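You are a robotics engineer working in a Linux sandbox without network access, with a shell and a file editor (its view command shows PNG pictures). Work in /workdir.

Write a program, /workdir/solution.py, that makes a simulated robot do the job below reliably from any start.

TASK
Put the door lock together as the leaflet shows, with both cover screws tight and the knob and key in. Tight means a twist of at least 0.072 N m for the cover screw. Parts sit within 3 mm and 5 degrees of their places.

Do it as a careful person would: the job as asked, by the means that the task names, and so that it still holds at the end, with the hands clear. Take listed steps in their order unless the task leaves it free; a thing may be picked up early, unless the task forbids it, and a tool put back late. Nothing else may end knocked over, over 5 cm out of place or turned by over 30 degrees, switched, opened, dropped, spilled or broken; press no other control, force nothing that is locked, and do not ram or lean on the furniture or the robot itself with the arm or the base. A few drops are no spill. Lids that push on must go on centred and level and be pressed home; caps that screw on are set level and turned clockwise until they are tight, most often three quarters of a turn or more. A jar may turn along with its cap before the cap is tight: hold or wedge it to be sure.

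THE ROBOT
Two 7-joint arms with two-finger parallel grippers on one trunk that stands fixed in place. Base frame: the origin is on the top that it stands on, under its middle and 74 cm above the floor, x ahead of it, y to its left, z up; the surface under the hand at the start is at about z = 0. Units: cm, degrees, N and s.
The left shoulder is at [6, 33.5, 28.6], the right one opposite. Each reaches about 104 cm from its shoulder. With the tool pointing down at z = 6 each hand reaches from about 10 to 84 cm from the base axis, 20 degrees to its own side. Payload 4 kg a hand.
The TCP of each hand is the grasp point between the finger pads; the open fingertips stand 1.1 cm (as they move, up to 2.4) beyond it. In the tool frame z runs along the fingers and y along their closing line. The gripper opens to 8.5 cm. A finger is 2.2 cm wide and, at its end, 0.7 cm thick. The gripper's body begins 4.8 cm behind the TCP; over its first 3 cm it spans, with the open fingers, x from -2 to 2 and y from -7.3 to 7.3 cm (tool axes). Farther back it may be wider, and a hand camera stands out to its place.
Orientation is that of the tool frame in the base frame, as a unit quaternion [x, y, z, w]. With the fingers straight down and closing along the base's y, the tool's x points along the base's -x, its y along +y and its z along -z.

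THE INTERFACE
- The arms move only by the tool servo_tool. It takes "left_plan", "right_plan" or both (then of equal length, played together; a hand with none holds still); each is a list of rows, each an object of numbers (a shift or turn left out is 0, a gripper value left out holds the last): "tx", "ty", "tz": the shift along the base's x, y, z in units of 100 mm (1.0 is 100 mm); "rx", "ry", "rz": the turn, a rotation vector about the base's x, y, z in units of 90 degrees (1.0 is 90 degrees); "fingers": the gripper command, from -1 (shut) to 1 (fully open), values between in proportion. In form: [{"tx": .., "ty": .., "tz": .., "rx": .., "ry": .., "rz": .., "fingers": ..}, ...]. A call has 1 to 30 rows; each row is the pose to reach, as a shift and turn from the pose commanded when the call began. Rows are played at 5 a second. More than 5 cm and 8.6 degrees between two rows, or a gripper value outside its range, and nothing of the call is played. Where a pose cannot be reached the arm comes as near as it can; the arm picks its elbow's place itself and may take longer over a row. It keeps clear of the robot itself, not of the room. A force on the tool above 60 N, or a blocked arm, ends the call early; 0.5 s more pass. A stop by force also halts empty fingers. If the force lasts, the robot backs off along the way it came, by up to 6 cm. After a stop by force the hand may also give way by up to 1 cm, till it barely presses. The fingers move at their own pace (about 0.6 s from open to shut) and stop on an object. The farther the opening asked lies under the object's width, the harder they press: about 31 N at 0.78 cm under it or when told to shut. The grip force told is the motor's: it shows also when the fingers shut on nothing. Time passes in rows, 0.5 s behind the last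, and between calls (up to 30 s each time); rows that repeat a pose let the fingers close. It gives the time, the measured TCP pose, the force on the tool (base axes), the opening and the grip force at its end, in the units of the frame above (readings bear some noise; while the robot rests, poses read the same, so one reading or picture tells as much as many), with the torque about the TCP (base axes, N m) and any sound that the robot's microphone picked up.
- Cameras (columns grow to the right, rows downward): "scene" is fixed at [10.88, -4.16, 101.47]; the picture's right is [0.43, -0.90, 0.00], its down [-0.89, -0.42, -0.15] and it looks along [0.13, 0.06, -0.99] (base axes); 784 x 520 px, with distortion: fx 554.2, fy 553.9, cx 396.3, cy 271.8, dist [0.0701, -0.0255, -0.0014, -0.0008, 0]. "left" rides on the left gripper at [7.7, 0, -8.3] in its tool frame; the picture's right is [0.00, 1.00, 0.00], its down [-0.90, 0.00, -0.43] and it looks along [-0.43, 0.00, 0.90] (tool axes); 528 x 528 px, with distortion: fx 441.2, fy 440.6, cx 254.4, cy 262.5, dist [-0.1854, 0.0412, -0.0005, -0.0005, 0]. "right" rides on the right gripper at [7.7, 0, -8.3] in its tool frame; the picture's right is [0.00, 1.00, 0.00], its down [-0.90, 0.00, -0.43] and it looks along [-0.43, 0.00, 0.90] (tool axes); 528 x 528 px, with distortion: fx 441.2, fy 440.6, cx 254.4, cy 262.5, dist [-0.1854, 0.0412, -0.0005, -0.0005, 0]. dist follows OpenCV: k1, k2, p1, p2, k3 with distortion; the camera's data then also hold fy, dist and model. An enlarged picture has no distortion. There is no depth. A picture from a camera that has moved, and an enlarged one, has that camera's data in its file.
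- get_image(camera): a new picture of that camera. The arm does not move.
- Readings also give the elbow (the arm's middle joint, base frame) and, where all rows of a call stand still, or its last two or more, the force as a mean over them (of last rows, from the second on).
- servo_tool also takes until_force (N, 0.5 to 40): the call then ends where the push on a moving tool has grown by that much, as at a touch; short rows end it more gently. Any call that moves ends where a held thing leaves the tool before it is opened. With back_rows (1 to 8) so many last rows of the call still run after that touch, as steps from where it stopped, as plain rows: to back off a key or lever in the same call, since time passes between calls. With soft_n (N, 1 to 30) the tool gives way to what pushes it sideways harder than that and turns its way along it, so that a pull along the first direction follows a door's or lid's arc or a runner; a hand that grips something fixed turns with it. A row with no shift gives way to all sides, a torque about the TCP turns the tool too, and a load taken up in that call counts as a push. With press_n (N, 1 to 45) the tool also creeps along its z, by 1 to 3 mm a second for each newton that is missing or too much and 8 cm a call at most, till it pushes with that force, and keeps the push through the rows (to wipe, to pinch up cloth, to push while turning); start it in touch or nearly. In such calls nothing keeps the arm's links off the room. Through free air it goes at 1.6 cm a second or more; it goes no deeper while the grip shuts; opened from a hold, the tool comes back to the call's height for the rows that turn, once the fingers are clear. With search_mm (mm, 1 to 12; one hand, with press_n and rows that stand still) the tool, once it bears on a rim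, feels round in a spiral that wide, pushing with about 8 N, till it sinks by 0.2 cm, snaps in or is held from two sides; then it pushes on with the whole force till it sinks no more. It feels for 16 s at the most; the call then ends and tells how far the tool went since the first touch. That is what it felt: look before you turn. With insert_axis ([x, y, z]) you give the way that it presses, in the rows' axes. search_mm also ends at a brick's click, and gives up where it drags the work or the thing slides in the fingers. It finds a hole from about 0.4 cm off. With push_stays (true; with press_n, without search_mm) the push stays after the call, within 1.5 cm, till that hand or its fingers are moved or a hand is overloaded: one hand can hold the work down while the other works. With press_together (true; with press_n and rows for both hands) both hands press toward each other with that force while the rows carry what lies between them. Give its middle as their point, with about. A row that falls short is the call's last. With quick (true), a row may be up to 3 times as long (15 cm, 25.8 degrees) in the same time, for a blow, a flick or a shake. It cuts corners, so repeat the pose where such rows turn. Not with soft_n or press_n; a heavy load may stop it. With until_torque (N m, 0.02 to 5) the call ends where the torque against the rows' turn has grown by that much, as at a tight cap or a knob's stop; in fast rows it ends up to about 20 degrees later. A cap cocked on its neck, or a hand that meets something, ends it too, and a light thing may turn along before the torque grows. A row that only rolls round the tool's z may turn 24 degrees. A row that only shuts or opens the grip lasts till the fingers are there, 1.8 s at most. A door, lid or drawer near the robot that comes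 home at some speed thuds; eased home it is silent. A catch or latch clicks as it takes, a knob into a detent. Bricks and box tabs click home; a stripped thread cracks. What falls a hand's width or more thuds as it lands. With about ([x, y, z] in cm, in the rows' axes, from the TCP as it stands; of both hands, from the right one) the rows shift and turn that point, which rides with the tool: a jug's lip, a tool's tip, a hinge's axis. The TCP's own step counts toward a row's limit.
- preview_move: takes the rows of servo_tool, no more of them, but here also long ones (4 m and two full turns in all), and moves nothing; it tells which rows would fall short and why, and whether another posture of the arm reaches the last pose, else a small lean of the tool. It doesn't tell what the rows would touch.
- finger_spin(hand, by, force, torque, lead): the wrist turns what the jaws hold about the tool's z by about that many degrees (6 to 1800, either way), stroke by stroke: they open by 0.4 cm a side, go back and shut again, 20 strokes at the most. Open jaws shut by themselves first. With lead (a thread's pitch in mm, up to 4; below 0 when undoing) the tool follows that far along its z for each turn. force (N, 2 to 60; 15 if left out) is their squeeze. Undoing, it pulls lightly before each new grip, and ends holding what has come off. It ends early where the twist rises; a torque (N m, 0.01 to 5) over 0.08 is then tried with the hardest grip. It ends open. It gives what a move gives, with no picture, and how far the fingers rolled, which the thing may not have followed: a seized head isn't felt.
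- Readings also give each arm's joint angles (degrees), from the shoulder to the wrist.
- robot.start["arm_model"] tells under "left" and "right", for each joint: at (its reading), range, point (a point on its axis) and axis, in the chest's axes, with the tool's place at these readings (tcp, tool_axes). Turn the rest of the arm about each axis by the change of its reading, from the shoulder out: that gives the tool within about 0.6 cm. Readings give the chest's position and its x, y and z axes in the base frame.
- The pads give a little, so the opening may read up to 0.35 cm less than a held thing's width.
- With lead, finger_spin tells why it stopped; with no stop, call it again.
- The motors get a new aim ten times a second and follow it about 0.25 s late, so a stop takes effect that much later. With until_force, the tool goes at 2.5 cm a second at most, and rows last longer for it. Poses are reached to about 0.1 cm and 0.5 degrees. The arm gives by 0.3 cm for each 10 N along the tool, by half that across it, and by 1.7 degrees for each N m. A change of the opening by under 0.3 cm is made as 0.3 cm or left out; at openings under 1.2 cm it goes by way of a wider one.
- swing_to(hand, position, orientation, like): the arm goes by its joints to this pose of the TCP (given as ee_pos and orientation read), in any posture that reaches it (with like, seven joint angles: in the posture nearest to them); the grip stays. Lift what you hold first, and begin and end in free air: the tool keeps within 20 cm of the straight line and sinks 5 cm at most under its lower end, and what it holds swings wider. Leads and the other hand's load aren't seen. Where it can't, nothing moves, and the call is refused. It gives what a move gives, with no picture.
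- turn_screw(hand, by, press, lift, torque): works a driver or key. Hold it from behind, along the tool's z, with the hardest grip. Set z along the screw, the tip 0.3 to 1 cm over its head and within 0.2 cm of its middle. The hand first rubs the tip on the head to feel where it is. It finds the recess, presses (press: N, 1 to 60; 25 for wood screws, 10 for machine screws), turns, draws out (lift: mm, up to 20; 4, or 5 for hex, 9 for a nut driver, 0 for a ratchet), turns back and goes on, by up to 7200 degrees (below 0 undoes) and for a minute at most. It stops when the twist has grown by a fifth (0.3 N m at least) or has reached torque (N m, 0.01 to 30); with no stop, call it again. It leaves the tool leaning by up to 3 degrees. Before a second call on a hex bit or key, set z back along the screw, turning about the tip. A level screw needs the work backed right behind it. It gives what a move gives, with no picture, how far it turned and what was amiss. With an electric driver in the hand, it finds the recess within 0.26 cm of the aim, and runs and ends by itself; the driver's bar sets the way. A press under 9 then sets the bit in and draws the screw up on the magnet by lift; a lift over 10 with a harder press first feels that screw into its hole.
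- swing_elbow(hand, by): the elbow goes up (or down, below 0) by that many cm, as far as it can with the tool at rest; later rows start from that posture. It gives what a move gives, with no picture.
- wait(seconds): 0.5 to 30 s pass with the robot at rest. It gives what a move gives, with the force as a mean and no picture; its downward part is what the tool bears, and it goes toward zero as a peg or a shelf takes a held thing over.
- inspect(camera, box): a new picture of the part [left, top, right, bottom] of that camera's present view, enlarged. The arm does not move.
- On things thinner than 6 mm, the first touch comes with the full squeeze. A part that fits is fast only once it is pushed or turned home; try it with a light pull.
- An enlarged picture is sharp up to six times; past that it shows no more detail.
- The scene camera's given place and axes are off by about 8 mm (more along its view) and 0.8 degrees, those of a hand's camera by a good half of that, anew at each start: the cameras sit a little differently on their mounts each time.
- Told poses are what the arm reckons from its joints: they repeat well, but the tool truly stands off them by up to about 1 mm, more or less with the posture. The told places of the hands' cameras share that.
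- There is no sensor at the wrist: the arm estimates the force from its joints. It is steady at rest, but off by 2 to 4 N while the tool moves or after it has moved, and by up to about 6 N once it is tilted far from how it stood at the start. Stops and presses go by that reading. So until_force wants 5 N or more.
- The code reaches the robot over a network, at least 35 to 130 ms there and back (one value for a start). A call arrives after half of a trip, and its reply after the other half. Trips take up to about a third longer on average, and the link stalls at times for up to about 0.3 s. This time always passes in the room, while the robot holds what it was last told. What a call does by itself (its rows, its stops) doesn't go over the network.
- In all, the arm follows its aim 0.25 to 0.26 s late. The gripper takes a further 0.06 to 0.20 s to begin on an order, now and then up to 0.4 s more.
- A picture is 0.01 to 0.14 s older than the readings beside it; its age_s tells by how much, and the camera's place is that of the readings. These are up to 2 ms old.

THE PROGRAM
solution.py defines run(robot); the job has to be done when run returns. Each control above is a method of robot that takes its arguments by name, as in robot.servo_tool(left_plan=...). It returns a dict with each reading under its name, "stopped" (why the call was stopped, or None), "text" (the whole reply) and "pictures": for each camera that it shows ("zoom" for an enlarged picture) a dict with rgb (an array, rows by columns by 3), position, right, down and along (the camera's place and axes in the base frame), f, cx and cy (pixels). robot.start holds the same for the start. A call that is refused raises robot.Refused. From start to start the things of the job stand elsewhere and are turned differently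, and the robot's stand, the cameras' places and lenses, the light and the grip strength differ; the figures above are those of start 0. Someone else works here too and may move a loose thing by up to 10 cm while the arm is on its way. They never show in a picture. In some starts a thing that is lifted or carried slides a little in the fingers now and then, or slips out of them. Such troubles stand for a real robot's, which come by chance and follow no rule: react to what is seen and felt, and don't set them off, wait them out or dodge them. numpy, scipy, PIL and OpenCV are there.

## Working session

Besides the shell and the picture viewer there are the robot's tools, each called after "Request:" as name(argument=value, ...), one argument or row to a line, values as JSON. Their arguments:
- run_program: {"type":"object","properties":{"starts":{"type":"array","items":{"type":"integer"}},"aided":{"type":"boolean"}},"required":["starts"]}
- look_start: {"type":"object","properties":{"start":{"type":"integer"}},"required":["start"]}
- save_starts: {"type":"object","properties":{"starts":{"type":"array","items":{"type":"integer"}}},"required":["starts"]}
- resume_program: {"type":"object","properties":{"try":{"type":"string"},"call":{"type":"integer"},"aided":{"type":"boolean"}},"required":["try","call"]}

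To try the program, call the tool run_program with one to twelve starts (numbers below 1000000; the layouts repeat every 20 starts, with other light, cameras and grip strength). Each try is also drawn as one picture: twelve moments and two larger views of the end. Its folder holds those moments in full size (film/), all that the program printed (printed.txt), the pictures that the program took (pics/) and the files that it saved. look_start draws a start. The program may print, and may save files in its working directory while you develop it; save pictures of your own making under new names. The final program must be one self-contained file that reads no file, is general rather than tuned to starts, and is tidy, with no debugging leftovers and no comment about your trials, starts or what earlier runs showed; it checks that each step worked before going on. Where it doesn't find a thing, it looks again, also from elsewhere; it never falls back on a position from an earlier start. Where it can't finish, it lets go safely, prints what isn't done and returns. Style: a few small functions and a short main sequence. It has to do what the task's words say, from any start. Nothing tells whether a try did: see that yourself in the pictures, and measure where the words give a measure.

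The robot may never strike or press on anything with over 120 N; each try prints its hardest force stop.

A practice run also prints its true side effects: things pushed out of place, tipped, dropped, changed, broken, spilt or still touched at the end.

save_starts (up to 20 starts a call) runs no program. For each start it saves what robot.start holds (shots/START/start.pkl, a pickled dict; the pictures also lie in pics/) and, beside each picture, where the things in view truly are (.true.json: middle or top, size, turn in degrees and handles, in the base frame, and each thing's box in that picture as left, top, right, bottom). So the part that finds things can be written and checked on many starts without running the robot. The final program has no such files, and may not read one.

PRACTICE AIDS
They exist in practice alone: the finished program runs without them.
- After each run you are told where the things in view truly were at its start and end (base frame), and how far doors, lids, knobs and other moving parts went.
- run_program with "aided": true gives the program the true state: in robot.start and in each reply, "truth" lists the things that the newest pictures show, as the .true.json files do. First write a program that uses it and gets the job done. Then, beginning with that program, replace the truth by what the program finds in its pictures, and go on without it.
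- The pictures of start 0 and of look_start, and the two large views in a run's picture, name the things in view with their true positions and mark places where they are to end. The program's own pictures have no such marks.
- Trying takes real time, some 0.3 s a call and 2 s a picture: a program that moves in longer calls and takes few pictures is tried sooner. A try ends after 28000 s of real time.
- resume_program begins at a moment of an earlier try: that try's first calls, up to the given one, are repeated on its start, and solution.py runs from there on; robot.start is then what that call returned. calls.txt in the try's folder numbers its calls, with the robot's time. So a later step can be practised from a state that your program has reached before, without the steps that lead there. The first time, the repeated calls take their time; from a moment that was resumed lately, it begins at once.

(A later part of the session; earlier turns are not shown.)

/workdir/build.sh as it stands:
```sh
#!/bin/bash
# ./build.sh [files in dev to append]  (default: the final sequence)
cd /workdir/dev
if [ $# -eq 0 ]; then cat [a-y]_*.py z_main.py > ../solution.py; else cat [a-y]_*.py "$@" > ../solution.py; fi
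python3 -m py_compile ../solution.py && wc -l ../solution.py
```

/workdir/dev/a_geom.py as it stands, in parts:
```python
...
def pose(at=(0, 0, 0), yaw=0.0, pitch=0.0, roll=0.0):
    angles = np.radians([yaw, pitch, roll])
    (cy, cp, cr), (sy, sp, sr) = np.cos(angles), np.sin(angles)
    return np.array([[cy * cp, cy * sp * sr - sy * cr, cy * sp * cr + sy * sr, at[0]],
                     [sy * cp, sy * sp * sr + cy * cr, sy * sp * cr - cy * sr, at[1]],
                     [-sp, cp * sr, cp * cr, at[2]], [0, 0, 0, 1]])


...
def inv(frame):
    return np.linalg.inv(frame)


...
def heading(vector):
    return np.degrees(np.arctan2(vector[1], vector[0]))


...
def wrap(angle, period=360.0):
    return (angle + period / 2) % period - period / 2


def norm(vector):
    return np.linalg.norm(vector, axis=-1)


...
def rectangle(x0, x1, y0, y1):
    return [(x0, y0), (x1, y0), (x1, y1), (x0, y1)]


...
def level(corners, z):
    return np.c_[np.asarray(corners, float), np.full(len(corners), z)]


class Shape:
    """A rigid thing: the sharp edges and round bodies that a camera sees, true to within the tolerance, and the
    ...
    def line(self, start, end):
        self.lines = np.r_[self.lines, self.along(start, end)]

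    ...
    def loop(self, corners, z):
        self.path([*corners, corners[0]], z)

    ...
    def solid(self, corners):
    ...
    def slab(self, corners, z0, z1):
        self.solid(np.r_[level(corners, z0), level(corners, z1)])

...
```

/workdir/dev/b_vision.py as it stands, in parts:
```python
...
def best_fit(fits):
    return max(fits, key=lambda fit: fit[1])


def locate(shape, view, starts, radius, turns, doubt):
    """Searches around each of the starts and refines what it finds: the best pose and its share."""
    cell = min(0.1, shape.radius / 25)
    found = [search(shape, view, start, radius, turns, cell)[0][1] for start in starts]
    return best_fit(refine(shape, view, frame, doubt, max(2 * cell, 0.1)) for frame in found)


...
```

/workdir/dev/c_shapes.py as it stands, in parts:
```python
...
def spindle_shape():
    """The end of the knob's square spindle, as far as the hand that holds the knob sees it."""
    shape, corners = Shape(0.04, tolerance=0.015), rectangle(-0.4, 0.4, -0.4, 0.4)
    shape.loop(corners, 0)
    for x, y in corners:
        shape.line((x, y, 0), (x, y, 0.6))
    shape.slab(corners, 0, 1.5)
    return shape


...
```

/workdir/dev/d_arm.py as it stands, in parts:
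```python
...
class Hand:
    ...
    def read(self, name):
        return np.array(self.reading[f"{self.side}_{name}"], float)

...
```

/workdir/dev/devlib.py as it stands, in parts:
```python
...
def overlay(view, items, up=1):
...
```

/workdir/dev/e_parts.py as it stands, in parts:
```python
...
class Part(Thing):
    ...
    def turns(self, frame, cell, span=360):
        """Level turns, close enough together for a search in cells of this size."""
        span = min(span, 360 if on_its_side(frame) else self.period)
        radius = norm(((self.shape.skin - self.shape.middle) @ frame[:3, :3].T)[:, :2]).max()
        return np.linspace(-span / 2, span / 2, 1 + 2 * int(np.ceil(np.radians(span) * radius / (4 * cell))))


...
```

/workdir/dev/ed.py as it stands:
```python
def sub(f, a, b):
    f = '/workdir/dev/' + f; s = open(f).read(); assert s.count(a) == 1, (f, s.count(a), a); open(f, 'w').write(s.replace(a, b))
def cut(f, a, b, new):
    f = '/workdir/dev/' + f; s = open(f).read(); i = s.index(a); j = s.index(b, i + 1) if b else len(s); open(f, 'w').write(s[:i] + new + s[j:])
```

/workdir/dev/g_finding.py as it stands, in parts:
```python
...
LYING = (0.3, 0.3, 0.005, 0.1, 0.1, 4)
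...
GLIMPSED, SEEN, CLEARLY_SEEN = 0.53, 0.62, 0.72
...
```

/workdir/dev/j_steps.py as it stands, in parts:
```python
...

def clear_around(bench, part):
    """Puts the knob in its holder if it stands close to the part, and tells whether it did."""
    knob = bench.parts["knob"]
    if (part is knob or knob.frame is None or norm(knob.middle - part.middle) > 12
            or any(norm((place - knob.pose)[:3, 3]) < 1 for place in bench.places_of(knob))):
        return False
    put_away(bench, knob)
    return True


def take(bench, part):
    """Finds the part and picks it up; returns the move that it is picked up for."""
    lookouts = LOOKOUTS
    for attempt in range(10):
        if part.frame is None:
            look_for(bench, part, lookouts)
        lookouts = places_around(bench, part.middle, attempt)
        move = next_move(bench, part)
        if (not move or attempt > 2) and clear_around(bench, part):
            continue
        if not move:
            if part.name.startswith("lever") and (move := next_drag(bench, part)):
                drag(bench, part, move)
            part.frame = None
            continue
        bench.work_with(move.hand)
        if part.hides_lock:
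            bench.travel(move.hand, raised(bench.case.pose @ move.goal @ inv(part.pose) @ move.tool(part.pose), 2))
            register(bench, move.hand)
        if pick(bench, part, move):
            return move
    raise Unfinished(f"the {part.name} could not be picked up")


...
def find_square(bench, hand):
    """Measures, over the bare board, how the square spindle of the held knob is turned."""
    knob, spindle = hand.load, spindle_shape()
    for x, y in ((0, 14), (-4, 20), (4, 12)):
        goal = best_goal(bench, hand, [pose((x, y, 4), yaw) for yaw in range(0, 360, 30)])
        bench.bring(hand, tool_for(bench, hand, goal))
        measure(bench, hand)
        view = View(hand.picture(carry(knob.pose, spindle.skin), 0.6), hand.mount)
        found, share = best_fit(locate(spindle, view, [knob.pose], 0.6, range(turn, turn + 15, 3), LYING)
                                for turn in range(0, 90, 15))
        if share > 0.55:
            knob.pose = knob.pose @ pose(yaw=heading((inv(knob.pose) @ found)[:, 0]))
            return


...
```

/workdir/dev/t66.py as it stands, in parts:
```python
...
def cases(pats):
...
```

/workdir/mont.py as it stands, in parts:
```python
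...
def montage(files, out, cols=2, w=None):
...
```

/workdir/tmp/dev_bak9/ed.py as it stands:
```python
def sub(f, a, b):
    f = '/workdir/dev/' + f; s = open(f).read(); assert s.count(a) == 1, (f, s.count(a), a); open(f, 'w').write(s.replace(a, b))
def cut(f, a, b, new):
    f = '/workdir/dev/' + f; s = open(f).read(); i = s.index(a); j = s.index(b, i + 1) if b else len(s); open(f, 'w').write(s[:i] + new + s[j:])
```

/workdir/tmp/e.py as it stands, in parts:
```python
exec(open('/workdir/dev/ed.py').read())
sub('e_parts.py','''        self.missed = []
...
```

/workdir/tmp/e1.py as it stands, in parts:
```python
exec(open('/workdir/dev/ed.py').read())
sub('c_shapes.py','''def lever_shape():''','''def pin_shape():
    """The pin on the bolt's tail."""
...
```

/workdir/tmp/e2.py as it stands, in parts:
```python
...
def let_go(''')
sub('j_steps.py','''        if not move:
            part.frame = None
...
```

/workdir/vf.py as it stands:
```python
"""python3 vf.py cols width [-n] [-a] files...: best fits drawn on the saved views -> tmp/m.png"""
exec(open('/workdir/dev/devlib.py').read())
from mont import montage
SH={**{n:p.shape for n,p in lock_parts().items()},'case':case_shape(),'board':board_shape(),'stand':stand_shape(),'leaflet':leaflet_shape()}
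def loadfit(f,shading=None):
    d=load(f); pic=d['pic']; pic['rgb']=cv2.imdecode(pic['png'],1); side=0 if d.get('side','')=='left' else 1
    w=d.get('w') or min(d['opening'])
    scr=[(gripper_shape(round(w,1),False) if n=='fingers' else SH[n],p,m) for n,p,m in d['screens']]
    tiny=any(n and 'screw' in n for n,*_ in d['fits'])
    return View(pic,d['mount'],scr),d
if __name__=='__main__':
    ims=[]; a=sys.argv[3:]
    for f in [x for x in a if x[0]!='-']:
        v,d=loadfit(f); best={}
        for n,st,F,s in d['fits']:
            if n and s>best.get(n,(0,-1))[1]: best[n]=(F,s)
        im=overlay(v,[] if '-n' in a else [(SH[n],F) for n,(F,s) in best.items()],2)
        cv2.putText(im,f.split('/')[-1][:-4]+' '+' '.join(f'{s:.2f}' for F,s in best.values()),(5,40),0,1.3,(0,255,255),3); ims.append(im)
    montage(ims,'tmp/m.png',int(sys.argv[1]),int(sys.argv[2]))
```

View /workdir/tmp/m.png

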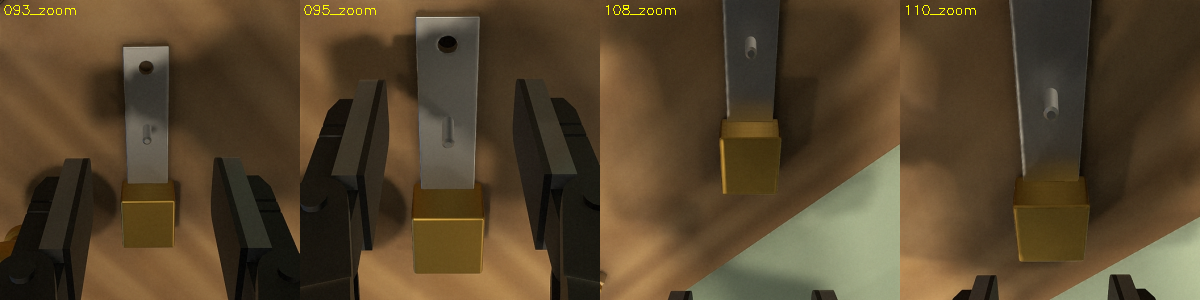

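```bash
cd /workdir; grep -n "def gripper_shape" -B2 -A26 dev/*.py | grep -v "^dev/t" | cut -d- -f3- | head -40
```

```text
@functools.cache
dev/d_arm.py:18:def gripper_shape(opening, with_wrist=True):
    shape, tip = Shape(0.5), fingertip(opening)
    for side in (-1, 1):
        inner = side * opening / 2
        shape.slab(rectangle(-1.1, 1.1, inner, inner + side * 0.7), tip - 3.75, tip)
        shape.slab(rectangle(-1.1, 1.1, inner + side * 0.7, inner + side * 1.3), tip - 3.75, tip - 0.6)
        shape.solid(np.r_[level(rectangle(-1.4, 1.4, inner, inner + side * 1.6), tip - 3.6),
                          level(rectangle(-2, 2, inner, inner + side * 3.1), tip - 5.5),
                          level(rectangle(-2, 2, side * 2, side * 7.3), -7.8)])
    shape.spacing = 1.5
    shape.slab(rectangle(-2, 2, -4.3, 4.3), -9, -4.8)
    if with_wrist:
        shape.slab(rectangle(-5.7, 10, -2, 2), -12, -7.5)
        shape.slab(rectangle(0, 7.5, -4.5, 4.5), -16, -13)
        shape.slab(circle(0, 0, 4.4, 10), -WRIST, -7.8)
        shape.solid(np.r_[level(circle(0, 0, 5, 10), 8 - WRIST), level(circle(0, 0, 10, 10), -WRIST),
                          level(circle(0, 0, 6, 10), -8 - WRIST)])
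    return shape


def yaw_and_lean(tool):
    """An orientation as a turn about the vertical from DOWN and a lean (rotation vector) on top of that."""
    _, _, z, w = Rotation.from_matrix((tool @ DOWN)[:3, :3]).as_quat()
    yaw = np.degrees(2 * np.arctan2(z, w))
    return yaw, as_six(pose(yaw=-yaw) @ tool @ DOWN)[3:]
```

```bash
cd /workdir; rm -rf tmp/dev_bak10; cp -r dev tmp/dev_bak10; python3 - <<'E'
exec(open('/workdir/dev/ed.py').read())
sub('j_steps.py','''def clear_around(bench, part):
    """Puts the knob in its holder if it stands close to the part, and tells whether it did."""
    knob = bench.parts["knob"]
    if (part is knob or knob.frame is None or norm(knob.middle - part.middle) > 12
''','''def clear_around(bench, part, reach):
    """Puts the knob, which topples at a touch, in its holder if it is within reach of the part. Tells if it did."""
    knob = bench.parts["knob"]
    if (part is knob or knob.frame is None or norm((part.skin - knob.middle)[:, :2]).min() > reach
''')
sub('j_steps.py','''        if (not move or attempt > 2) and clear_around(bench, part):
''','''        if clear_around(bench, part, 6.5 if move and attempt < 3 else 11):
''')
E
cat dev/t66.py; grep -n -E "measure|reg|PLAN|pick|creep|examine" runs/056_start81/log.txt | awk -F'[][]' '$2>=489' | cut -c1-140 | head -60
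```

```text
import sys,os,glob,re,json; A=sys.argv[1:]; sys.argv=['x']
exec(open('/workdir/vf.py').read().split("if __name__")[0])
def cases(pats):
    for r in sorted(sum((glob.glob(f'runs/{p}') for p in pats),[])):
        L=open(r+'/log.txt').read().split('\n'); part=None; first=False
        zooms=[(f,json.load(open(f))) for f in sorted(glob.glob(r+'/pics/*_zoom.json'),key=lambda f:int(f.split('/')[-1].split('_')[0]))]
        for l in L:
            m=re.search(r'PLAN (\D+\d?) -?\d',l)
            if m: part=m[1].strip()
            if 'pick True' in l: first=part=='knob'
            if first and 'measure' in l:
                first=False; n=int(l[1:l.index(']')]); fs=[f for f in glob.glob(f'{r}/fits/{n:03d}_me*.pkl')]
                v,d=loadfit(fs[0]); F=max(d['fits'],key=lambda f:f[3])[2]
                same=[f for f,j in zooms if norm(np.array(j['position'])-v.told[:3,3])<0.05]
                if len(same)<2: continue
                j=json.load(open(same[-1])); j['rgb']=cv2.imread(same[-1][:-4]+'png')[...,::-1].copy()
                yield r,n,View(j,v.mount),F,d
if __name__=='__main__':
    sp=spindle_shape(); ims=[]
    for r,n,v,F,d in cases(A):
        fits=[locate(sp,v,[F],0.6,range(t,t+15,3),LYING) for t in range(0,90,15)]
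        ys=[(round(float(wrap(heading((inv(F)@f)[:,0]),90)),1),round(s,2)) for f,s in fits]
        print(r[5:],n,*ys); f,s=best_fit(fits)
        im=overlay(v,[(sp,f)],1); cv2.putText(im,r[5:]+' %.2f'%s,(5,40),0,1.3,(0,255,255),3); ims.append(im)
    montage(ims,'tmp/m.png',4,440)
266:[489] PLAN knob -1.59 25.59 0.45 | 36.3 63.1 -25.9 -> [ 2.4 -2.7] right hold 1 [-46.4  39.    6.4   1.3]
267:[494] examine knob r 0.81 (7: 0.81) 0.61 -1.68 25.61 0.45 | 36.2 63.1 -25.8 0.74
268:[496] examine knob r 0.80 (14: 0.80) 0.56 -1.65 25.60 0.44 | 36.2 63.1 -25.8 0.70
269:[498] creep 4.03 True left [ 0.03 -0.01  0.01] F [-0.6  2.8  1.1]
271:[499] pick True w [8.53, 4.77]
272:[501]  reg  0.00 0.00 0.00 | -0.0 0.0 0.0
273:[502] measure 0.79 (5: 0.84) 0.82 hand -0.01 -0.07 0.03 | 0.0 0.5 -0.1  off -2.51 16.66 3.63 | 0.0 0.8 -30.2 w 4.77
275:[506]  reg 0.93 0.93 -0.03 -0.00 -0.00 | -0.0 0.0 -0.1
276:[507] measure 0.60 (5: 0.76) 0.74 hand -0.10 0.50 0.04 | 4.8 0.7 -0.5  off -0.04 0.54 4.98 | 4.8 0.9 -0.3 w 4.77
278:[510]  reg 0.93 0.93 0.01 -0.00 -0.01 | -0.0 0.0 -0.0
279:[511] measure 0.70 (5: 0.73) 0.69 hand -0.01 0.02 -0.02 | -0.1 -0.0 0.0  off -0.00 -0.04 5.04 | -0.0 -0.3 0.3 w 4.77
280:[513]  reg 0.86 0.86 -0.00 -0.00 0.01 | -0.0 0.0 0.0
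281:[514] measure 0.69 (23: 0.75) 0.25 hand 0.02 -0.03 0.02 | -0.0 0.1 -0.1  off 0.02 0.04 3.51 | -0.0 -0.2 -0.4 w 4.77
283:[516] creep 3.60 False left [0.01 0.01 3.41] F [-1.6  1.9 -0.5]
284:[517] creep -0.30 True left [-0.03  0.01 -0.05] F [-1.8  1.2 -2.1]
286:[518] creep 3.71 False left [0.   0.03 3.43] F [-2.   0.7 -0.6]
287:[519] creep -0.30 True left [ 0.03 -0.07  0.01] F [-1.2  1.  -2. ]
289:[520] creep 3.74 False left [ 0.06 -0.06  3.46] F [-2.3  1.5  0.2]
290:[521] creep -0.30 True left [-0.05  0.04  0.  ] F [-3.5  0.9 -1.4]
292:[522] creep 3.76 False left [ 0.01 -0.01  2.3 ] F [-2.   1.2  0.3]
293:[523] creep -0.30 True left [-0.01  0.   -0.03] F [-2.4  2.3 -3. ]
295:[524] creep 2.57 False left [-0.01 -0.01  2.33] F [-1.8  1.5 -0.3]
296:[525] creep -0.30 True left [-0.02  0.01  0.01] F [-1.9  0.7 -1.3]
298:[526] creep 2.64 False left [0.06 0.   2.08] F [-1.3  1.6 -0.5]
299:[527] creep -0.30 True left [-0.06  0.03 -0.02] F [-2.8  1.7 -1. ]
301:[528] creep 2.36 False left [0.05 0.09 2.08] F [-2.3  1.4 -1.3]
302:[529] creep -0.30 True left [-0.14 -0.08  0.01] F [-2.1  1.1 -2.3]
304:[530] creep 2.39 False left [-0.11 -0.07  2.36] F [-1.9  0.8  0.4]
305:[531] creep -0.30 True left [ 0.01  0.01 -0.06] F [-1.   0.6 -0.7]
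307:[532] creep 2.60 False left [ 0.08 -0.03  2.06] F [-2.2 -0.3  0. ]
308:[533] creep -0.30 True left [-0.09  0.01 -0.02] F [-1.3  1.9 -1.9]
310:[534] creep 2.34 False left [-0.03 -0.01  2.05] F [-2.6  1.4 -1.1]
311:[535]  reg 0.86 0.86 0.00 -0.02 -0.00 | -0.0 0.0 -0.0
312:[536] measure 0.80 (5: 0.80) 0.75 hand 0.04 0.12 -0.01 | 1.1 -0.1 0.1  off -0.11 0.42 1.88 | 1.0 -0.3 0.1 w 4.77
313:[540]  reg 0.92 0.92 0.00 0.01 0.00 | -0.0 0.0 -0.0
314:[541] measure 0.76 (5: 0.76) 0.70 hand -0.00 0.07 -0.00 | 0.7 -0.1 0.1  off -0.03 0.02 5.02 | 0.3 -0.4 0.2 w 4.77
315:[543]  reg 0.84 0.84 0.02 0.01 -0.02 | 0.0 0.0 0.0
316:[544] measure 0.78 (5: 0.78) 0.69 hand 0.03 0.04 -0.01 | 0.4 0.1 -0.1  off -0.03 0.04 3.46 | 0.7 0.2 0.2 w 4.77
318:[546] creep 3.65 False left [0.05 0.04 3.37] F [-1.5  1.8 -1.1]
319:[547] creep -0.30 True left [ 0.03 -0.03 -0.01] F [-2.8  1.8 -2.1]
321:[548] creep 3.71 False left [-0.04  0.02  3.42] F [-0.9  2.6 -0.9]
322:[549] creep -0.30 True left [ 0.03 -0.03 -0.02] F [-2.2  1.7 -3.4]
324:[550] creep 3.70 False left [ 0.02 -0.01  3.42] F [-0.9  1.2 -1. ]
325:[551] creep -0.30 True left [0.05 0.01 0.02] F [-1.4  0.7 -3.7]
327:[552] creep 3.74 False left [-0.01 -0.04  2.29] F [-1.3  1.7 -0.7]
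328:[553] creep -0.30 True left [0.01 0.01 0.  ] F [-1.5  1.7 -1.6]
330:[554] creep 2.59 False left [0.01 0.02 2.29] F [-1.7  2.4 -0.6]
331:[555] creep -0.30 True left [ 0.02 -0.04  0.02] F [-1.1  0.4 -2.7]
333:[556] creep 2.61 False left [0.   0.01 2.06] F [-0.3  0.7 -1.3]
334:[557] creep -0.30 True left [-0.03  0.01 -0.05] F [ 0.   2.4 -2.9]
336:[558] creep 2.31 False left [-0.02  0.02  2.27] F [-2.2  1.9 -1.2]
337:[559] creep -0.30 True left [-0.04 -0.08  0.04] F [-2.2  0.8 -2.9]
339:[560] creep 2.61 False left [0.03 0.05 1.9 ] F [-2.2  3.1  0.5]
340:[561] creep -0.30 True left [-0.   -0.03  0.01] F [ 0.1  2.  -1.9]
342:[562] creep 2.21 False left [ 0.11 -0.02  1.38] F [ 0.9  0.8 -3.2]
343:[563] creep -0.30 True left [ 0.06 -0.09 -0.12] F [ 1.9  1.4 -4.8]
345:[564] creep 1.56 False left [ 0.07 -0.08  1.45] F [ 0.8  0.6 -2.5]
346:[565]  reg 0.88 0.88 -0.03 -0.02 0.04 | 0.0 0.0 -0.1
347:[566] measure 0.69 (5: 0.74) 0.67 hand 0.00 -0.05 0.04 | -0.1 -0.5 0.4  off -0.14 0.49 1.30 | -0.5 -0.8 0.8 w 4.72
348:[570]  reg 0.92 0.92 0.00 0.03 -0.03 | -0.0 0.0 0.1
```

```bash
cd /workdir; ./build.sh >/dev/null; cat > dev/t74.py <<'E'
import sys; B=sys.argv[1:]
exec(open('/workdir/dev/t66.py').read().rsplit("if __name__",1)[0])
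sp=spindle_shape(); ims=[]
for r,n,v,F,d in cases(B):
    fits=sorted([locate(sp,v,[F],0.6,range(t,t+15,3),LYING) for t in range(0,90,15)],key=lambda f:-f[1])
    ys=[(round(float(wrap(heading((inv(F)@f)[:,0]),90)),1),round(s,2)) for f,s in fits]
    print(r,ys)
    ims.append(overlay(v,[],1)); 
    ims.append(overlay(v,[(sp,fits[0][0])],1)); 
    o=next(f for (f,s),y in zip(fits,ys) if abs(wrap(y[0]-ys[0][0],90))>3)
    ims.append(overlay(v,[(sp,o)],1))
montage(ims,'tmp/m.png',3,500)
E
python3 dev/t74.py 056_start81 056_start83; grep -n "^def refine" -A48 dev/b_vision.py; grep -n "^def locate" -A14 dev/b_vision.py
```

```text
runs/056_start81 [(-15.2, np.float64(0.63)), (1.7, np.float64(0.55)), (-14.9, np.float64(0.54)), (-26.7, np.float64(0.35)), (12.7, np.float64(0.33)), (28.0, np.float64(0.25))]
runs/056_start83 [(0.6, np.float64(0.94)), (0.5, np.float64(0.94)), (0.6, np.float64(0.93)), (41.6, np.float64(0.45)), (-41.2, np.float64(0.41)), (-16.8, np.float64(0.23))]
205:def refine(shape, view, frame, doubt, reach=0.2, pivot=None):
206-    """Moves a shape onto the edges in the picture; doubt is the spread to expect of its shift and turn about the
207-    pivot. Returns the pose and the share of the visible edges that it meets."""
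208-    pivot = shift(*carry(frame, shape.middle)) if pivot is None else pivot
209-    from_pivot, values, doubt = inv(pivot) @ frame, np.zeros(6), np.array(doubt, float)
210-    scale = view.scale(pivot[:3, 3])
211-    for span in np.maximum(np.geomspace(reach, 0.75 * shape.tolerance, 9) * scale, 1.5):
212-        frame, *nudged = (pivot @ motion(values + nudge) @ from_pivot for nudge in 1e-3 * np.eye(7, 6, -1))
213-        points, at, normals, _ = view.edges(shape, frame)
214-        if len(points) < 12:
215-            return frame, 0.0
216-        offsets, worth = view.nearest_edges(at, normals, span)
217-        rates = 1e3 * np.array([((view.pixels(points, other) - at) * normals).sum(axis=1) for other in nudged])
218-        weights = balance(normals)
219-        pull = rates * 60 * weights * worth / (1 + (offsets / (0.35 * span)) ** 2) ** 2 / (0.33 * span) ** 2
220-        values += np.linalg.solve(pull @ rates.T + np.diag(doubt ** -2), pull @ offsets - values / doubt ** 2)
221-    met = (worth > 0.2) & (np.abs(offsets) < max(shape.tolerance * scale, 1.0))
222-    shown = min(1, len(points) / max(25, 0.12 * len(shape.lines)))
223-    return pivot @ motion(values) @ from_pivot, shown * weights[met].sum()
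224-
225-
226-def best_fit(fits):
227-    return max(fits, key=lambda fit: fit[1])
228-
229-
230-def locate(shape, view, starts, radius, turns, doubt):
231-    """Searches around each of the starts and refines what it finds: the best pose and its share."""
232-    cell = min(0.1, shape.radius / 25)
233-    found = [search(shape, view, start, radius, turns, cell)[0][1] for start in starts]
234-    return best_fit(refine(shape, view, frame, doubt, max(2 * cell, 0.1)) for frame in found)
235-
236-
237-def locate_face_on(shape, view, frame, radius, turns, doubt):
238-    """Like locate, but searches across the line of sight and turns about it; the doubt is in the camera's axes."""
239-    upright = pose(roll=180) @ inv(view.camera)
240-    view = view.turned_by(upright)
241-    starts = [search(shape, view, upright @ frame, radius, [turn], 0.025)[0][1] for turn in turns]
242-    found, share = best_fit(refine(shape, view, start, doubt, 0.05) for start in starts)
243-    return inv(upright) @ found, share
244-
245-
246-def rock(shape, view, fit, doubt):
247-    """Tries to better a poor fit with the shape tipped each way, and nearer to or farther from the camera."""
248-    for size in (1.0, 0.5):
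249-        frame, share = fit
250-        if not 0.25 < share < 0.75:
251-            break
252-        middle = carry(frame, shape.middle)
253-        ray = (middle - view.camera[:3, 3]) / norm(middle - view.camera[:3, 3])
230:def locate(shape, view, starts, radius, turns, doubt):
231-    """Searches around each of the starts and refines what it finds: the best pose and its share."""
232-    cell = min(0.1, shape.radius / 25)
233-    found = [search(shape, view, start, radius, turns, cell)[0][1] for start in starts]
234-    return best_fit(refine(shape, view, frame, doubt, max(2 * cell, 0.1)) for frame in found)
235-
236-
237:def locate_face_on(shape, view, frame, radius, turns, doubt):
238-    """Like locate, but searches across the line of sight and turns about it; the doubt is in the camera's axes."""
239-    upright = pose(roll=180) @ inv(view.camera)
240-    view = view.turned_by(upright)
241-    starts = [search(shape, view, upright @ frame, radius, [turn], 0.025)[0][1] for turn in turns]
242-    found, share = best_fit(refine(shape, view, start, doubt, 0.05) for start in starts)
243-    return inv(upright) @ found, share
244-
245-
246-def rock(shape, view, fit, doubt):
247-    """Tries to better a poor fit with the shape tipped each way, and nearer to or farther from the camera."""
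248-    for size in (1.0, 0.5):
249-        frame, share = fit
250-        if not 0.25 < share < 0.75:
251-            break
```

View /workdir/tmp/m.png

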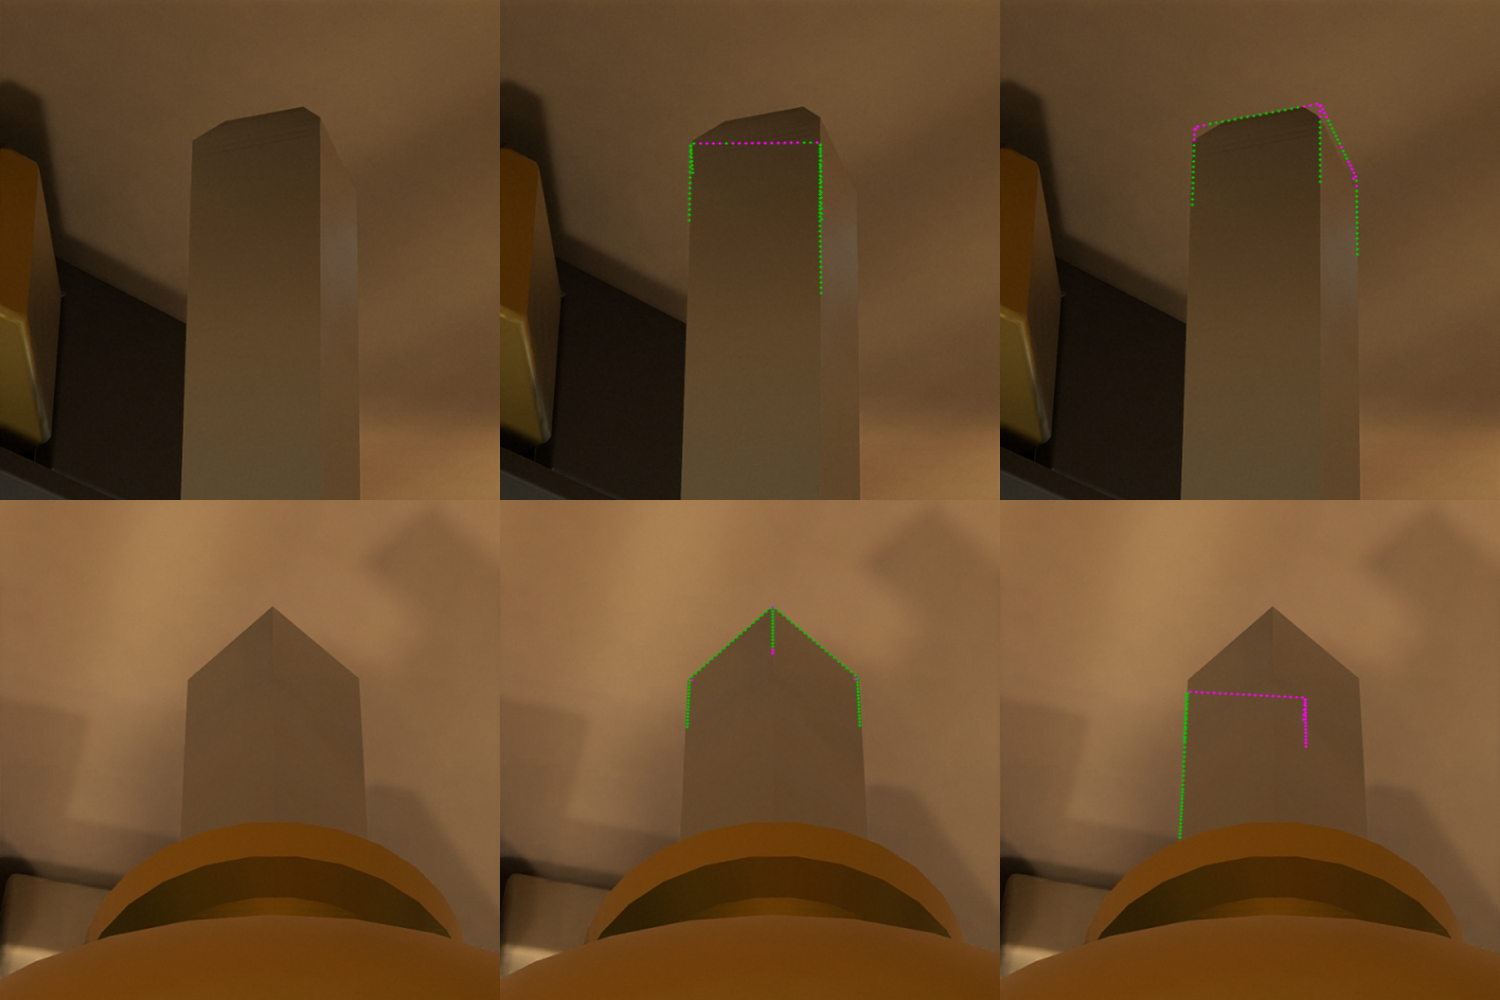

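```bash
cd /workdir; cat > dev/t75.py <<'E'
import sys; B=sys.argv[1:]
exec(open('/workdir/dev/t66.py').read().rsplit("if __name__",1)[0])
def sp_(c,a,L,tol=0.015):
    shape, corners, tip = Shape(0.04,tol), rectangle(-0.4, 0.4, -0.4, 0.4), rectangle(-a,a,-a,a)
    shape.loop(corners, c); shape.loop(tip,0)
    for p,q in zip(corners,tip):
        shape.line((*p, c), (*p, L)); shape.line((*q,0),(*p,c))
    shape.solid(np.r_[level(tip,0),level(corners,c),level(corners,2)]); return shape
S=[sp_(*k) for k in ((0.15,0.25,0.8),(0.2,0.25,0.8),(0.15,0.28,0.8),(0.1,0.3,0.8))]
for r,n,v,F,d in cases(B):
    out=[]
    for sp in [spindle_shape()]+S:
        fits=sorted([locate(sp,v,[F],0.6,range(t,t+15,3),LYING) for t in range(0,90,15)],key=lambda f:-f[1])
        ys=[(float(wrap(heading((inv(F)@f)[:,0]),90)),s) for f,s in fits]
        o=next((y for y in ys if abs(wrap(y[0]-ys[0][0],90))>3),(0,0))
        out.append('%5.1f %.2f (%3.0f %.2f)'%(*ys[0],*o))
    print(r[5:].replace('start',''),'|'.join(out))
E
time python3 dev/t75.py '056_*' '052_*' '051_*'
```

```text
052_61   5.3 0.94 (-42 0.44)|  5.2 0.96 (-42 0.44)|  5.3 0.97 ( 41 0.37)|  5.3 0.97 (-42 0.38)|  5.3 0.96 (-42 0.42)
052_62  -5.1 0.51 ( -0 0.44)|  1.6 0.46 ( -3 0.37)|  1.6 0.77 ( 34 0.44)|  1.2 0.67 ( 34 0.42)| -4.0 0.46 (  1 0.44)
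052_62 -11.5 0.80 (  3 0.69)|-10.8 0.70 (  3 0.51)|-11.1 0.80 (  3 0.52)|-11.1 0.73 (  3 0.56)|-11.0 0.73 (  3 0.59)
052_65  -0.3 0.96 (-42 0.45)| -0.3 0.96 (-42 0.43)| -0.3 0.97 (-42 0.38)| -0.3 0.97 (  5 0.52)| -0.3 0.96 (-42 0.43)
052_65   5.5 0.94 ( 41 0.45)|  5.5 0.96 (-42 0.41)|  5.5 0.97 ( 41 0.39)|  5.5 0.97 (-42 0.38)|  5.5 0.96 ( 41 0.41)
052_76   0.3 0.90 ( 27 0.62)|  0.3 0.94 ( 22 0.46)|  0.3 0.94 ( 22 0.48)|  0.3 0.95 ( 22 0.53)|  0.3 0.94 ( 27 0.44)
052_77  -0.1 0.83 (-28 0.64)| -0.2 0.96 (-28 0.44)| -0.2 0.97 (-28 0.39)| -0.1 0.96 (  3 0.62)| -0.1 0.96 (-28 0.51)
052_79   0.2 0.85 (-41 0.40)|  0.1 0.86 (-41 0.38)|  0.1 0.87 (  6 0.47)|  0.1 0.85 (-41 0.41)|  0.2 0.84 (-41 0.40)
056_81 -15.2 0.63 (  2 0.55)|  1.5 0.56 (-15 0.50)|  1.5 0.77 (-19 0.48)|  1.4 0.62 (-15 0.48)|  1.6 0.56 (-15 0.53)
056_83   0.6 0.94 ( 42 0.45)|  0.5 0.93 ( 42 0.42)|  0.6 0.95 ( 42 0.38)|  0.6 0.93 (  7 0.42)|  0.6 0.94 ( 42 0.42)
056_84 -10.9 0.90 ( 24 0.47)|-10.9 0.95 ( 31 0.43)|-10.6 0.97 ( 24 0.41)|-10.6 0.97 ( 31 0.41)|-10.6 0.93 ( 31 0.44)
056_85   0.2 0.95 ( 41 0.45)|  0.2 0.96 ( 41 0.41)|  0.2 0.97 ( 41 0.38)|  0.2 0.96 ( 41 0.40)|  0.2 0.96 ( 41 0.41)
056_85 -13.5 0.93 ( 29 0.45)|-13.4 0.90 ( 29 0.41)|-13.4 0.93 ( 29 0.37)|-13.5 0.90 ( 29 0.40)|-13.4 0.90 ( 29 0.41)
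056_87   0.5 0.85 (-42 0.46)|  0.5 0.85 (-42 0.39)|  0.5 0.86 ( 41 0.42)|  0.4 0.86 ( 41 0.40)|  0.5 0.85 (-42 0.42)
056_88  -7.1 0.83 (-29 0.63)| -7.1 0.98 (-29 0.59)| -7.1 1.00 (-29 0.53)| -7.1 0.99 (-29 0.57)| -7.1 0.97 (-29 0.60)
real	0m12.299s
user	0m10.645s
sys	0m0.261s
```

```bash
cd /workdir; sed -i 's/^S=.*/S=[sp_(*k) for k in ((0.2,0.25,0.8),(0.25,0.25,0.8),(0.2,0.28,0.8),(0.25,0.28,0.8),(0.3,0.25,0.9),(0.2,0.22,0.8))]/; s/for sp in \[spindle_shape()\]+S/for sp in S/' dev/t75.py; python3 dev/t75.py '056_start8[1478]' '052_start62' '055_*' '04[5-9]_*' | cut -c1-150
```

```text
048_40   5.1 0.97 (-45 0.39)|  5.2 0.97 (-45 0.36)|  5.2 0.97 (-37 0.37)|  5.1 0.98 (-37 0.32)|  5.1 0.98 (-37 0.38)|  5.1 0.96 (-37 0.41)
048_41  19.4 0.97 (-34 0.40)| 19.4 0.98 (-34 0.41)| 19.5 0.98 (-34 0.41)| 19.3 0.97 (-34 0.42)| 19.4 0.97 (-34 0.41)| 19.3 0.94 (-39 0.44)
048_42 -27.5 0.98 ( 39 0.35)|-27.5 0.98 ( 34 0.40)|-27.5 0.98 ( 39 0.35)|-26.9 0.81 ( 34 0.47)|-27.2 0.83 ( 34 0.48)|-27.4 0.96 ( 39 0.39)
048_43  -3.0 0.97 (-26 0.51)| -3.0 1.00 (-26 0.50)| -3.0 0.99 (-26 0.56)| -3.0 0.84 (-26 0.46)| -3.0 0.83 (-22 0.46)| -3.0 0.96 (-26 0.57)
048_44  -2.5 0.99 ( 12 0.62)| -2.3 0.95 ( 12 0.63)| -2.5 0.94 ( 12 0.63)| -2.2 0.71 ( 12 0.60)| -2.1 0.72 ( 12 0.62)| -2.5 0.99 ( 12 0.67)
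048_45   3.6 0.98 (-15 0.40)|  3.5 0.98 (-13 0.56)|  3.6 0.98 (-15 0.39)|  3.5 0.75 (-13 0.52)|  3.4 0.77 (-16 0.32)|  3.6 0.98 (-14 0.40)
048_45  -8.9 0.96 (-43 0.38)| -8.9 0.98 (-43 0.43)| -8.9 0.97 (-43 0.40)| -8.9 0.96 (-43 0.44)| -8.9 0.97 (-43 0.44)| -8.9 0.96 (-43 0.41)
048_47   3.2 0.89 ( 45 0.40)|  3.2 0.88 ( 38 0.38)|  3.3 0.89 ( -7 0.40)|  3.2 0.90 ( 45 0.39)|  3.4 0.91 ( 45 0.40)|  3.2 0.87 ( 45 0.43)
048_48   0.5 0.97 (-11 0.36)|  0.5 1.00 ( -7 0.50)|  0.7 0.99 (-10 0.42)|  0.3 0.79 (  5 0.48)|  0.3 0.78 (  7 0.40)|  0.5 0.97 (-11 0.42)
049_45   3.7 0.76 ( 13 0.45)|  3.7 0.63 (-35 0.44)|  2.9 0.72 (-35 0.45)|  3.2 0.60 (  8 0.44)|  3.8 0.53 (-30 0.43)|  3.6 0.73 ( 11 0.56)
052_62   1.6 0.77 ( 34 0.44)|  1.9 0.65 ( 34 0.41)|  1.5 0.80 ( 34 0.45)|  1.5 0.58 ( 34 0.39)|  1.6 0.55 ( 34 0.43)|  1.6 0.63 (  6 0.42)
052_62 -11.1 0.80 (  3 0.52)|-11.4 0.77 (  3 0.52)|-11.3 0.81 (  3 0.51)|-11.1 0.69 (  3 0.42)|-12.6 0.53 (  3 0.44)|-10.8 0.78 (  3 0.51)
056_81   1.5 0.77 (-19 0.48)|  1.5 0.72 (-19 0.49)|  1.6 0.77 (-19 0.45)|  1.6 0.57 (-19 0.35)|  1.5 0.52 (-19 0.43)|  1.3 0.63 (-19 0.41)
056_84 -10.6 0.97 ( 24 0.41)|-10.5 0.97 ( 31 0.37)|-10.7 0.97 ( 31 0.40)|-10.9 0.98 ( 31 0.43)|-10.7 0.96 ( 31 0.42)|-10.9 0.95 ( 31 0.41)
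056_87   0.5 0.86 ( 41 0.42)|  0.5 0.86 (-42 0.41)|  0.5 0.87 ( 41 0.41)|  0.5 0.90 ( 41 0.38)|  0.5 0.87 ( -5 0.47)|  0.5 0.85 ( 41 0.42)
056_88  -7.1 1.00 (-29 0.53)| -7.1 1.00 (-29 0.53)| -7.1 0.99 (-29 0.55)| -7.1 0.83 (-29 0.48)| -7.2 0.83 (-29 0.49)| -7.1 0.97 (-29 0.58)
```

```bash
cd /workdir; python3 - <<'E'
exec(open('/workdir/dev/ed.py').read())
sub('c_shapes.py','''    """The end of the knob's square spindle, as far as the hand that holds the knob sees it."""
    shape, corners = Shape(0.04, tolerance=0.015), rectangle(-0.4, 0.4, -0.4, 0.4)
    shape.loop(corners, 0)
    for x, y in corners:
        shape.line((x, y, 0), (x, y, 0.6))
    shape.slab(corners, 0, 1.5)
    return shape
''','''    """The chamfered end of the knob's square spindle, as far as the hand that holds the knob sees it."""
    shape, corners = Shape(0.04, tolerance=0.015), rectangle(-0.4, 0.4, -0.4, 0.4)
    shape.loop(0.65 * corners, 0)
    shape.loop(corners, 0.2)
    for corner in corners:
        shape.line((*0.65 * corner, 0), (*corner, 0.2))
        shape.line((*corner, 0.2), (*corner, 0.8))
    shape.solid(np.r_[level(0.65 * corners, 0), level(corners, 0.2), level(corners, 2)])
    return shape
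''')
sub('j_steps.py','''    knob, spindle = hand.load, spindle_shape()
''','''    knob, spindle, turns = hand.load, spindle_shape(), [(0, 0.5)]
''')
sub('j_steps.py','''        if share > 0.55:
            knob.pose = knob.pose @ pose(yaw=heading((inv(knob.pose) @ found)[:, 0]))
            return
''','''        turns.append((heading((inv(knob.pose) @ found)[:, 0]), share))
        if share > CLEARLY_SEEN:
            break
    knob.pose = knob.pose @ pose(yaw=best_fit(turns)[0])
''')
E
./build.sh; grep -n "^def rectangle" -A3 dev/a_geom.py; sed -i 's/for sp in S:/for sp in [spindle_shape()]:/' dev/t75.py; python3 dev/t75.py '056_start8[1478]' '052_start62' '049_*' | cut -c1-150; sed -n 1,75p dev/a_geom.py | grep -E "^def |^class |^[A-Z]" ; python3 vf.py 2 600 runs/056_start82/fits/266_ex0.pkl runs/056_start82/fits/278_ex0.pkl
```

```text
1984 ../solution.py
78:def rectangle(x0, x1, y0, y1):
79-    return [(x0, y0), (x1, y0), (x1, y1), (x0, y1)]
80-
81-
def pose(at=(0, 0, 0), yaw=0.0, pitch=0.0, roll=0.0):
def shift(x=0.0, y=0.0, z=0.0):
def motion(six):
def as_six(frame):
def inv(frame):
def carry(frame, points):
def heading(vector):
def raised(frame, height):
def tilt_of(frame):
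def tipped(frame, other):
def wrap(angle, period=360.0):
def norm(vector):Traceback (most recent call last):
  File "/workdir/dev/t75.py", line 12, in <module>
    for sp in [spindle_shape()]:
               ~~~~~~~~~~~~~^^
  File "c_shapes", line 127, in spindle_shape
TypeError: can't multiply sequence by non-int of type 'float'
```

```bash
cd /workdir; python3 - <<'E'
exec(open('/workdir/dev/ed.py').read())
sub('c_shapes.py','''tolerance=0.015), rectangle(-0.4, 0.4, -0.4, 0.4)
    shape.loop(0.65''','''tolerance=0.015), np.array(rectangle(-0.4, 0.4, -0.4, 0.4))
    shape.loop(0.65''')
E
./build.sh; python3 dev/t75.py '056_start8[1478]' '052_start62' '049_*' | cut -c1-150; sed -n 82,205p dev/a_geom.py
```

```text
1984 ../solution.py
049_45   3.8 0.75 (-35 0.43)
052_62   1.8 0.81 ( 34 0.45)
052_62 -11.2 0.82 (  3 0.50)
056_81   1.6 0.76 (-19 0.46)
056_84 -10.6 0.97 ( 31 0.39)
056_87   0.5 0.86 (  7 0.44)
056_88  -7.0 1.00 (-29 0.54)
def circle(x, y, radius, sides=24):
    turn = np.linspace(0, 2 * np.pi, sides, endpoint=False)
    return np.c_[x + radius * np.cos(turn), y + radius * np.sin(turn)]


def level(corners, z):
    return np.c_[np.asarray(corners, float), np.full(len(corners), z)]


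class Shape:
    """A rigid thing: the sharp edges and round bodies that a camera sees, true to within the tolerance, and the
    convex solids that it fills. metal is "steel" or "brass" if its colour is needed to find it."""

    def __init__(self, spacing, tolerance=0.04, metal=None):
        self.spacing, self.tolerance, self.metal = spacing, tolerance, metal
        self.lines, self.tubes = np.zeros((0, 6)), np.zeros((0, 7))
        self.balls, self.solids, self.skin = [], [], np.zeros((0, 3))

    @property
    def middle(self):
        return (self.skin.min(axis=0) + self.skin.max(axis=0)) / 2

    @property
    def radius(self):
        return norm(self.skin - self.middle).max()

    def count(self, length):
        return max(1, round(length / self.spacing))

    def along(self, start, end):
        """Rows of a point and the direction, spread evenly from start to end."""
        start, way = np.array(start, float), np.subtract(end, start)
        n = self.count(norm(way))
        return np.c_[start + np.outer((np.arange(n) + 0.5) / n, way), np.tile(way / norm(way), (n, 1))]

    def line(self, start, end):
        self.lines = np.r_[self.lines, self.along(start, end)]

    def path(self, corners, z):
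        for start, end in itertools.pairwise(level(corners, z)):
            self.line(start, end)

    def loop(self, corners, z):
        self.path([*corners, corners[0]], z)

    def ring(self, x, y, radius, z):
        self.loop(circle(x, y, radius / np.cos(np.pi / 24)), z)

    def solid(self, corners):
        hull = ConvexHull(corners)
        planes = np.r_[hull.equations, np.c_[np.eye(3), -hull.max_bound], np.c_[-np.eye(3), hull.min_bound]]
        self.solids.append((np.unique(planes.round(6) + 0.0, axis=0), hull.min_bound, hull.max_bound))
        pairs = {tuple(sorted(pair)) for face in hull.simplices for pair in itertools.combinations(face, 2)}
        points = np.concatenate([self.skin] + [np.linspace(a, b, 2 + int(norm(b - a) / max(self.spacing, 0.5)))
                                               for a, b in hull.points[list(pairs)]])
        self.skin = points[np.unique((points / np.clip(self.spacing, 0.3, 0.5)).round(), axis=0, return_index=True)[1]]

    def slab(self, corners, z0, z1):
        self.solid(np.r_[level(corners, z0), level(corners, z1)])

    def prism(self, corners, z0, z1, solid=True):
        self.loop(corners, z0)
        self.loop(corners, z1)
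        for x, y in corners:
            self.line((x, y, z0), (x, y, z1))
        if solid:
            self.slab(corners, z0, z1)

    def tube(self, start, end, radius):
        rows = self.along(start, end)
        self.tubes = np.r_[self.tubes, np.c_[rows, np.full(len(rows), radius)]]

    def post(self, x, y, radius, z0, z1, rims=()):
        self.tube((x, y, z0), (x, y, z1), radius)
        self.slab(circle(x, y, radius, 10), z0, z1)
        for z in rims:
            self.ring(x, y, radius, z)

    def ball(self, centre, radii):
        self.balls.append((np.array(centre, float), np.array(radii, float)))
        rings = [level(circle(0, 0, np.cos(up), 10), np.sin(up)) for up in np.radians([-75, -35, 0, 35, 75])]
        self.solid(centre + np.concatenate(rings) * radii)

    def all_edges(self, eye):
        """Points and directions of the sharp edges and of the round bodies' outlines from an eye, hidden or not."""
        rows = [self.lines]
        centre, axis, radius = self.tubes[:, :3], self.tubes[:, 3:6], self.tubes[:, 6:]
        side = np.cross(axis, eye - centre)
        far = np.maximum(norm(side)[:, None], radius)
        for sign in (-1, 1):
            out = radius / far * np.cross(side, axis) + sign * np.sqrt(1 - (radius / far) ** 2) * side
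            rows.append(np.c_[centre + radius / far * out, axis])
        for centre, radii in self.balls:
            toward = (eye - centre) / radii
            first = np.cross(toward, (0.6, 0.8, 0.0))
            axes = np.array([first, np.cross(toward, first)])
            axes *= np.sqrt(1 - norm(toward) ** -2) / norm(axes)[:, None]
            rim = circle(0, 0, 1, 100)
            rows.append(np.c_[centre + radii * (toward / (toward @ toward) + rim @ axes),
                              (rim[:, ::-1] * (-1, 1)) @ axes * radii / radii.max()])
        rows = np.concatenate(rows)
        return rows[:, :3], rows[:, 3:]

    def solids_near(self, columns, margin):
        low, high = columns.min(axis=1, initial=1e6) - margin, columns.max(axis=1, initial=-1e6) + margin
        return [planes for planes, start, end in self.solids if (start < high).all() and (end > low).all()]

    def hides(self, points, eye, margin=-0.015):
        """Which of the points lie behind one of the solids."""
        hidden, columns = np.zeros(len(points), bool), points.T.copy()
        for planes in self.solids_near(np.c_[columns, eye], margin):
            outside = planes[:, :3] @ columns + planes[:, 3:] - margin
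            rate = planes[:, :3] @ (eye[:, None] - columns)
            cut = -outside / np.where(np.abs(rate) < 1e-9, 1e-9, rate)
            enter = np.where(rate < -1e-9, cut, 0).max(axis=0)
            leave = np.where(rate >= -1e-9, cut, 1).min(axis=0)
            hidden |= np.maximum(enter, 0) < np.minimum(leave, 1)
        return hidden

    def distance(self, points, limit):
        """How near the points come to the solids, told up to the limit."""
        columns = points.T.copy()
        return min([limit] + [(planes[:, :3] @ columns + planes[:, 3:]).max(axis=0).min()
                              for planes in self.solids_near(columns, limit)])
```

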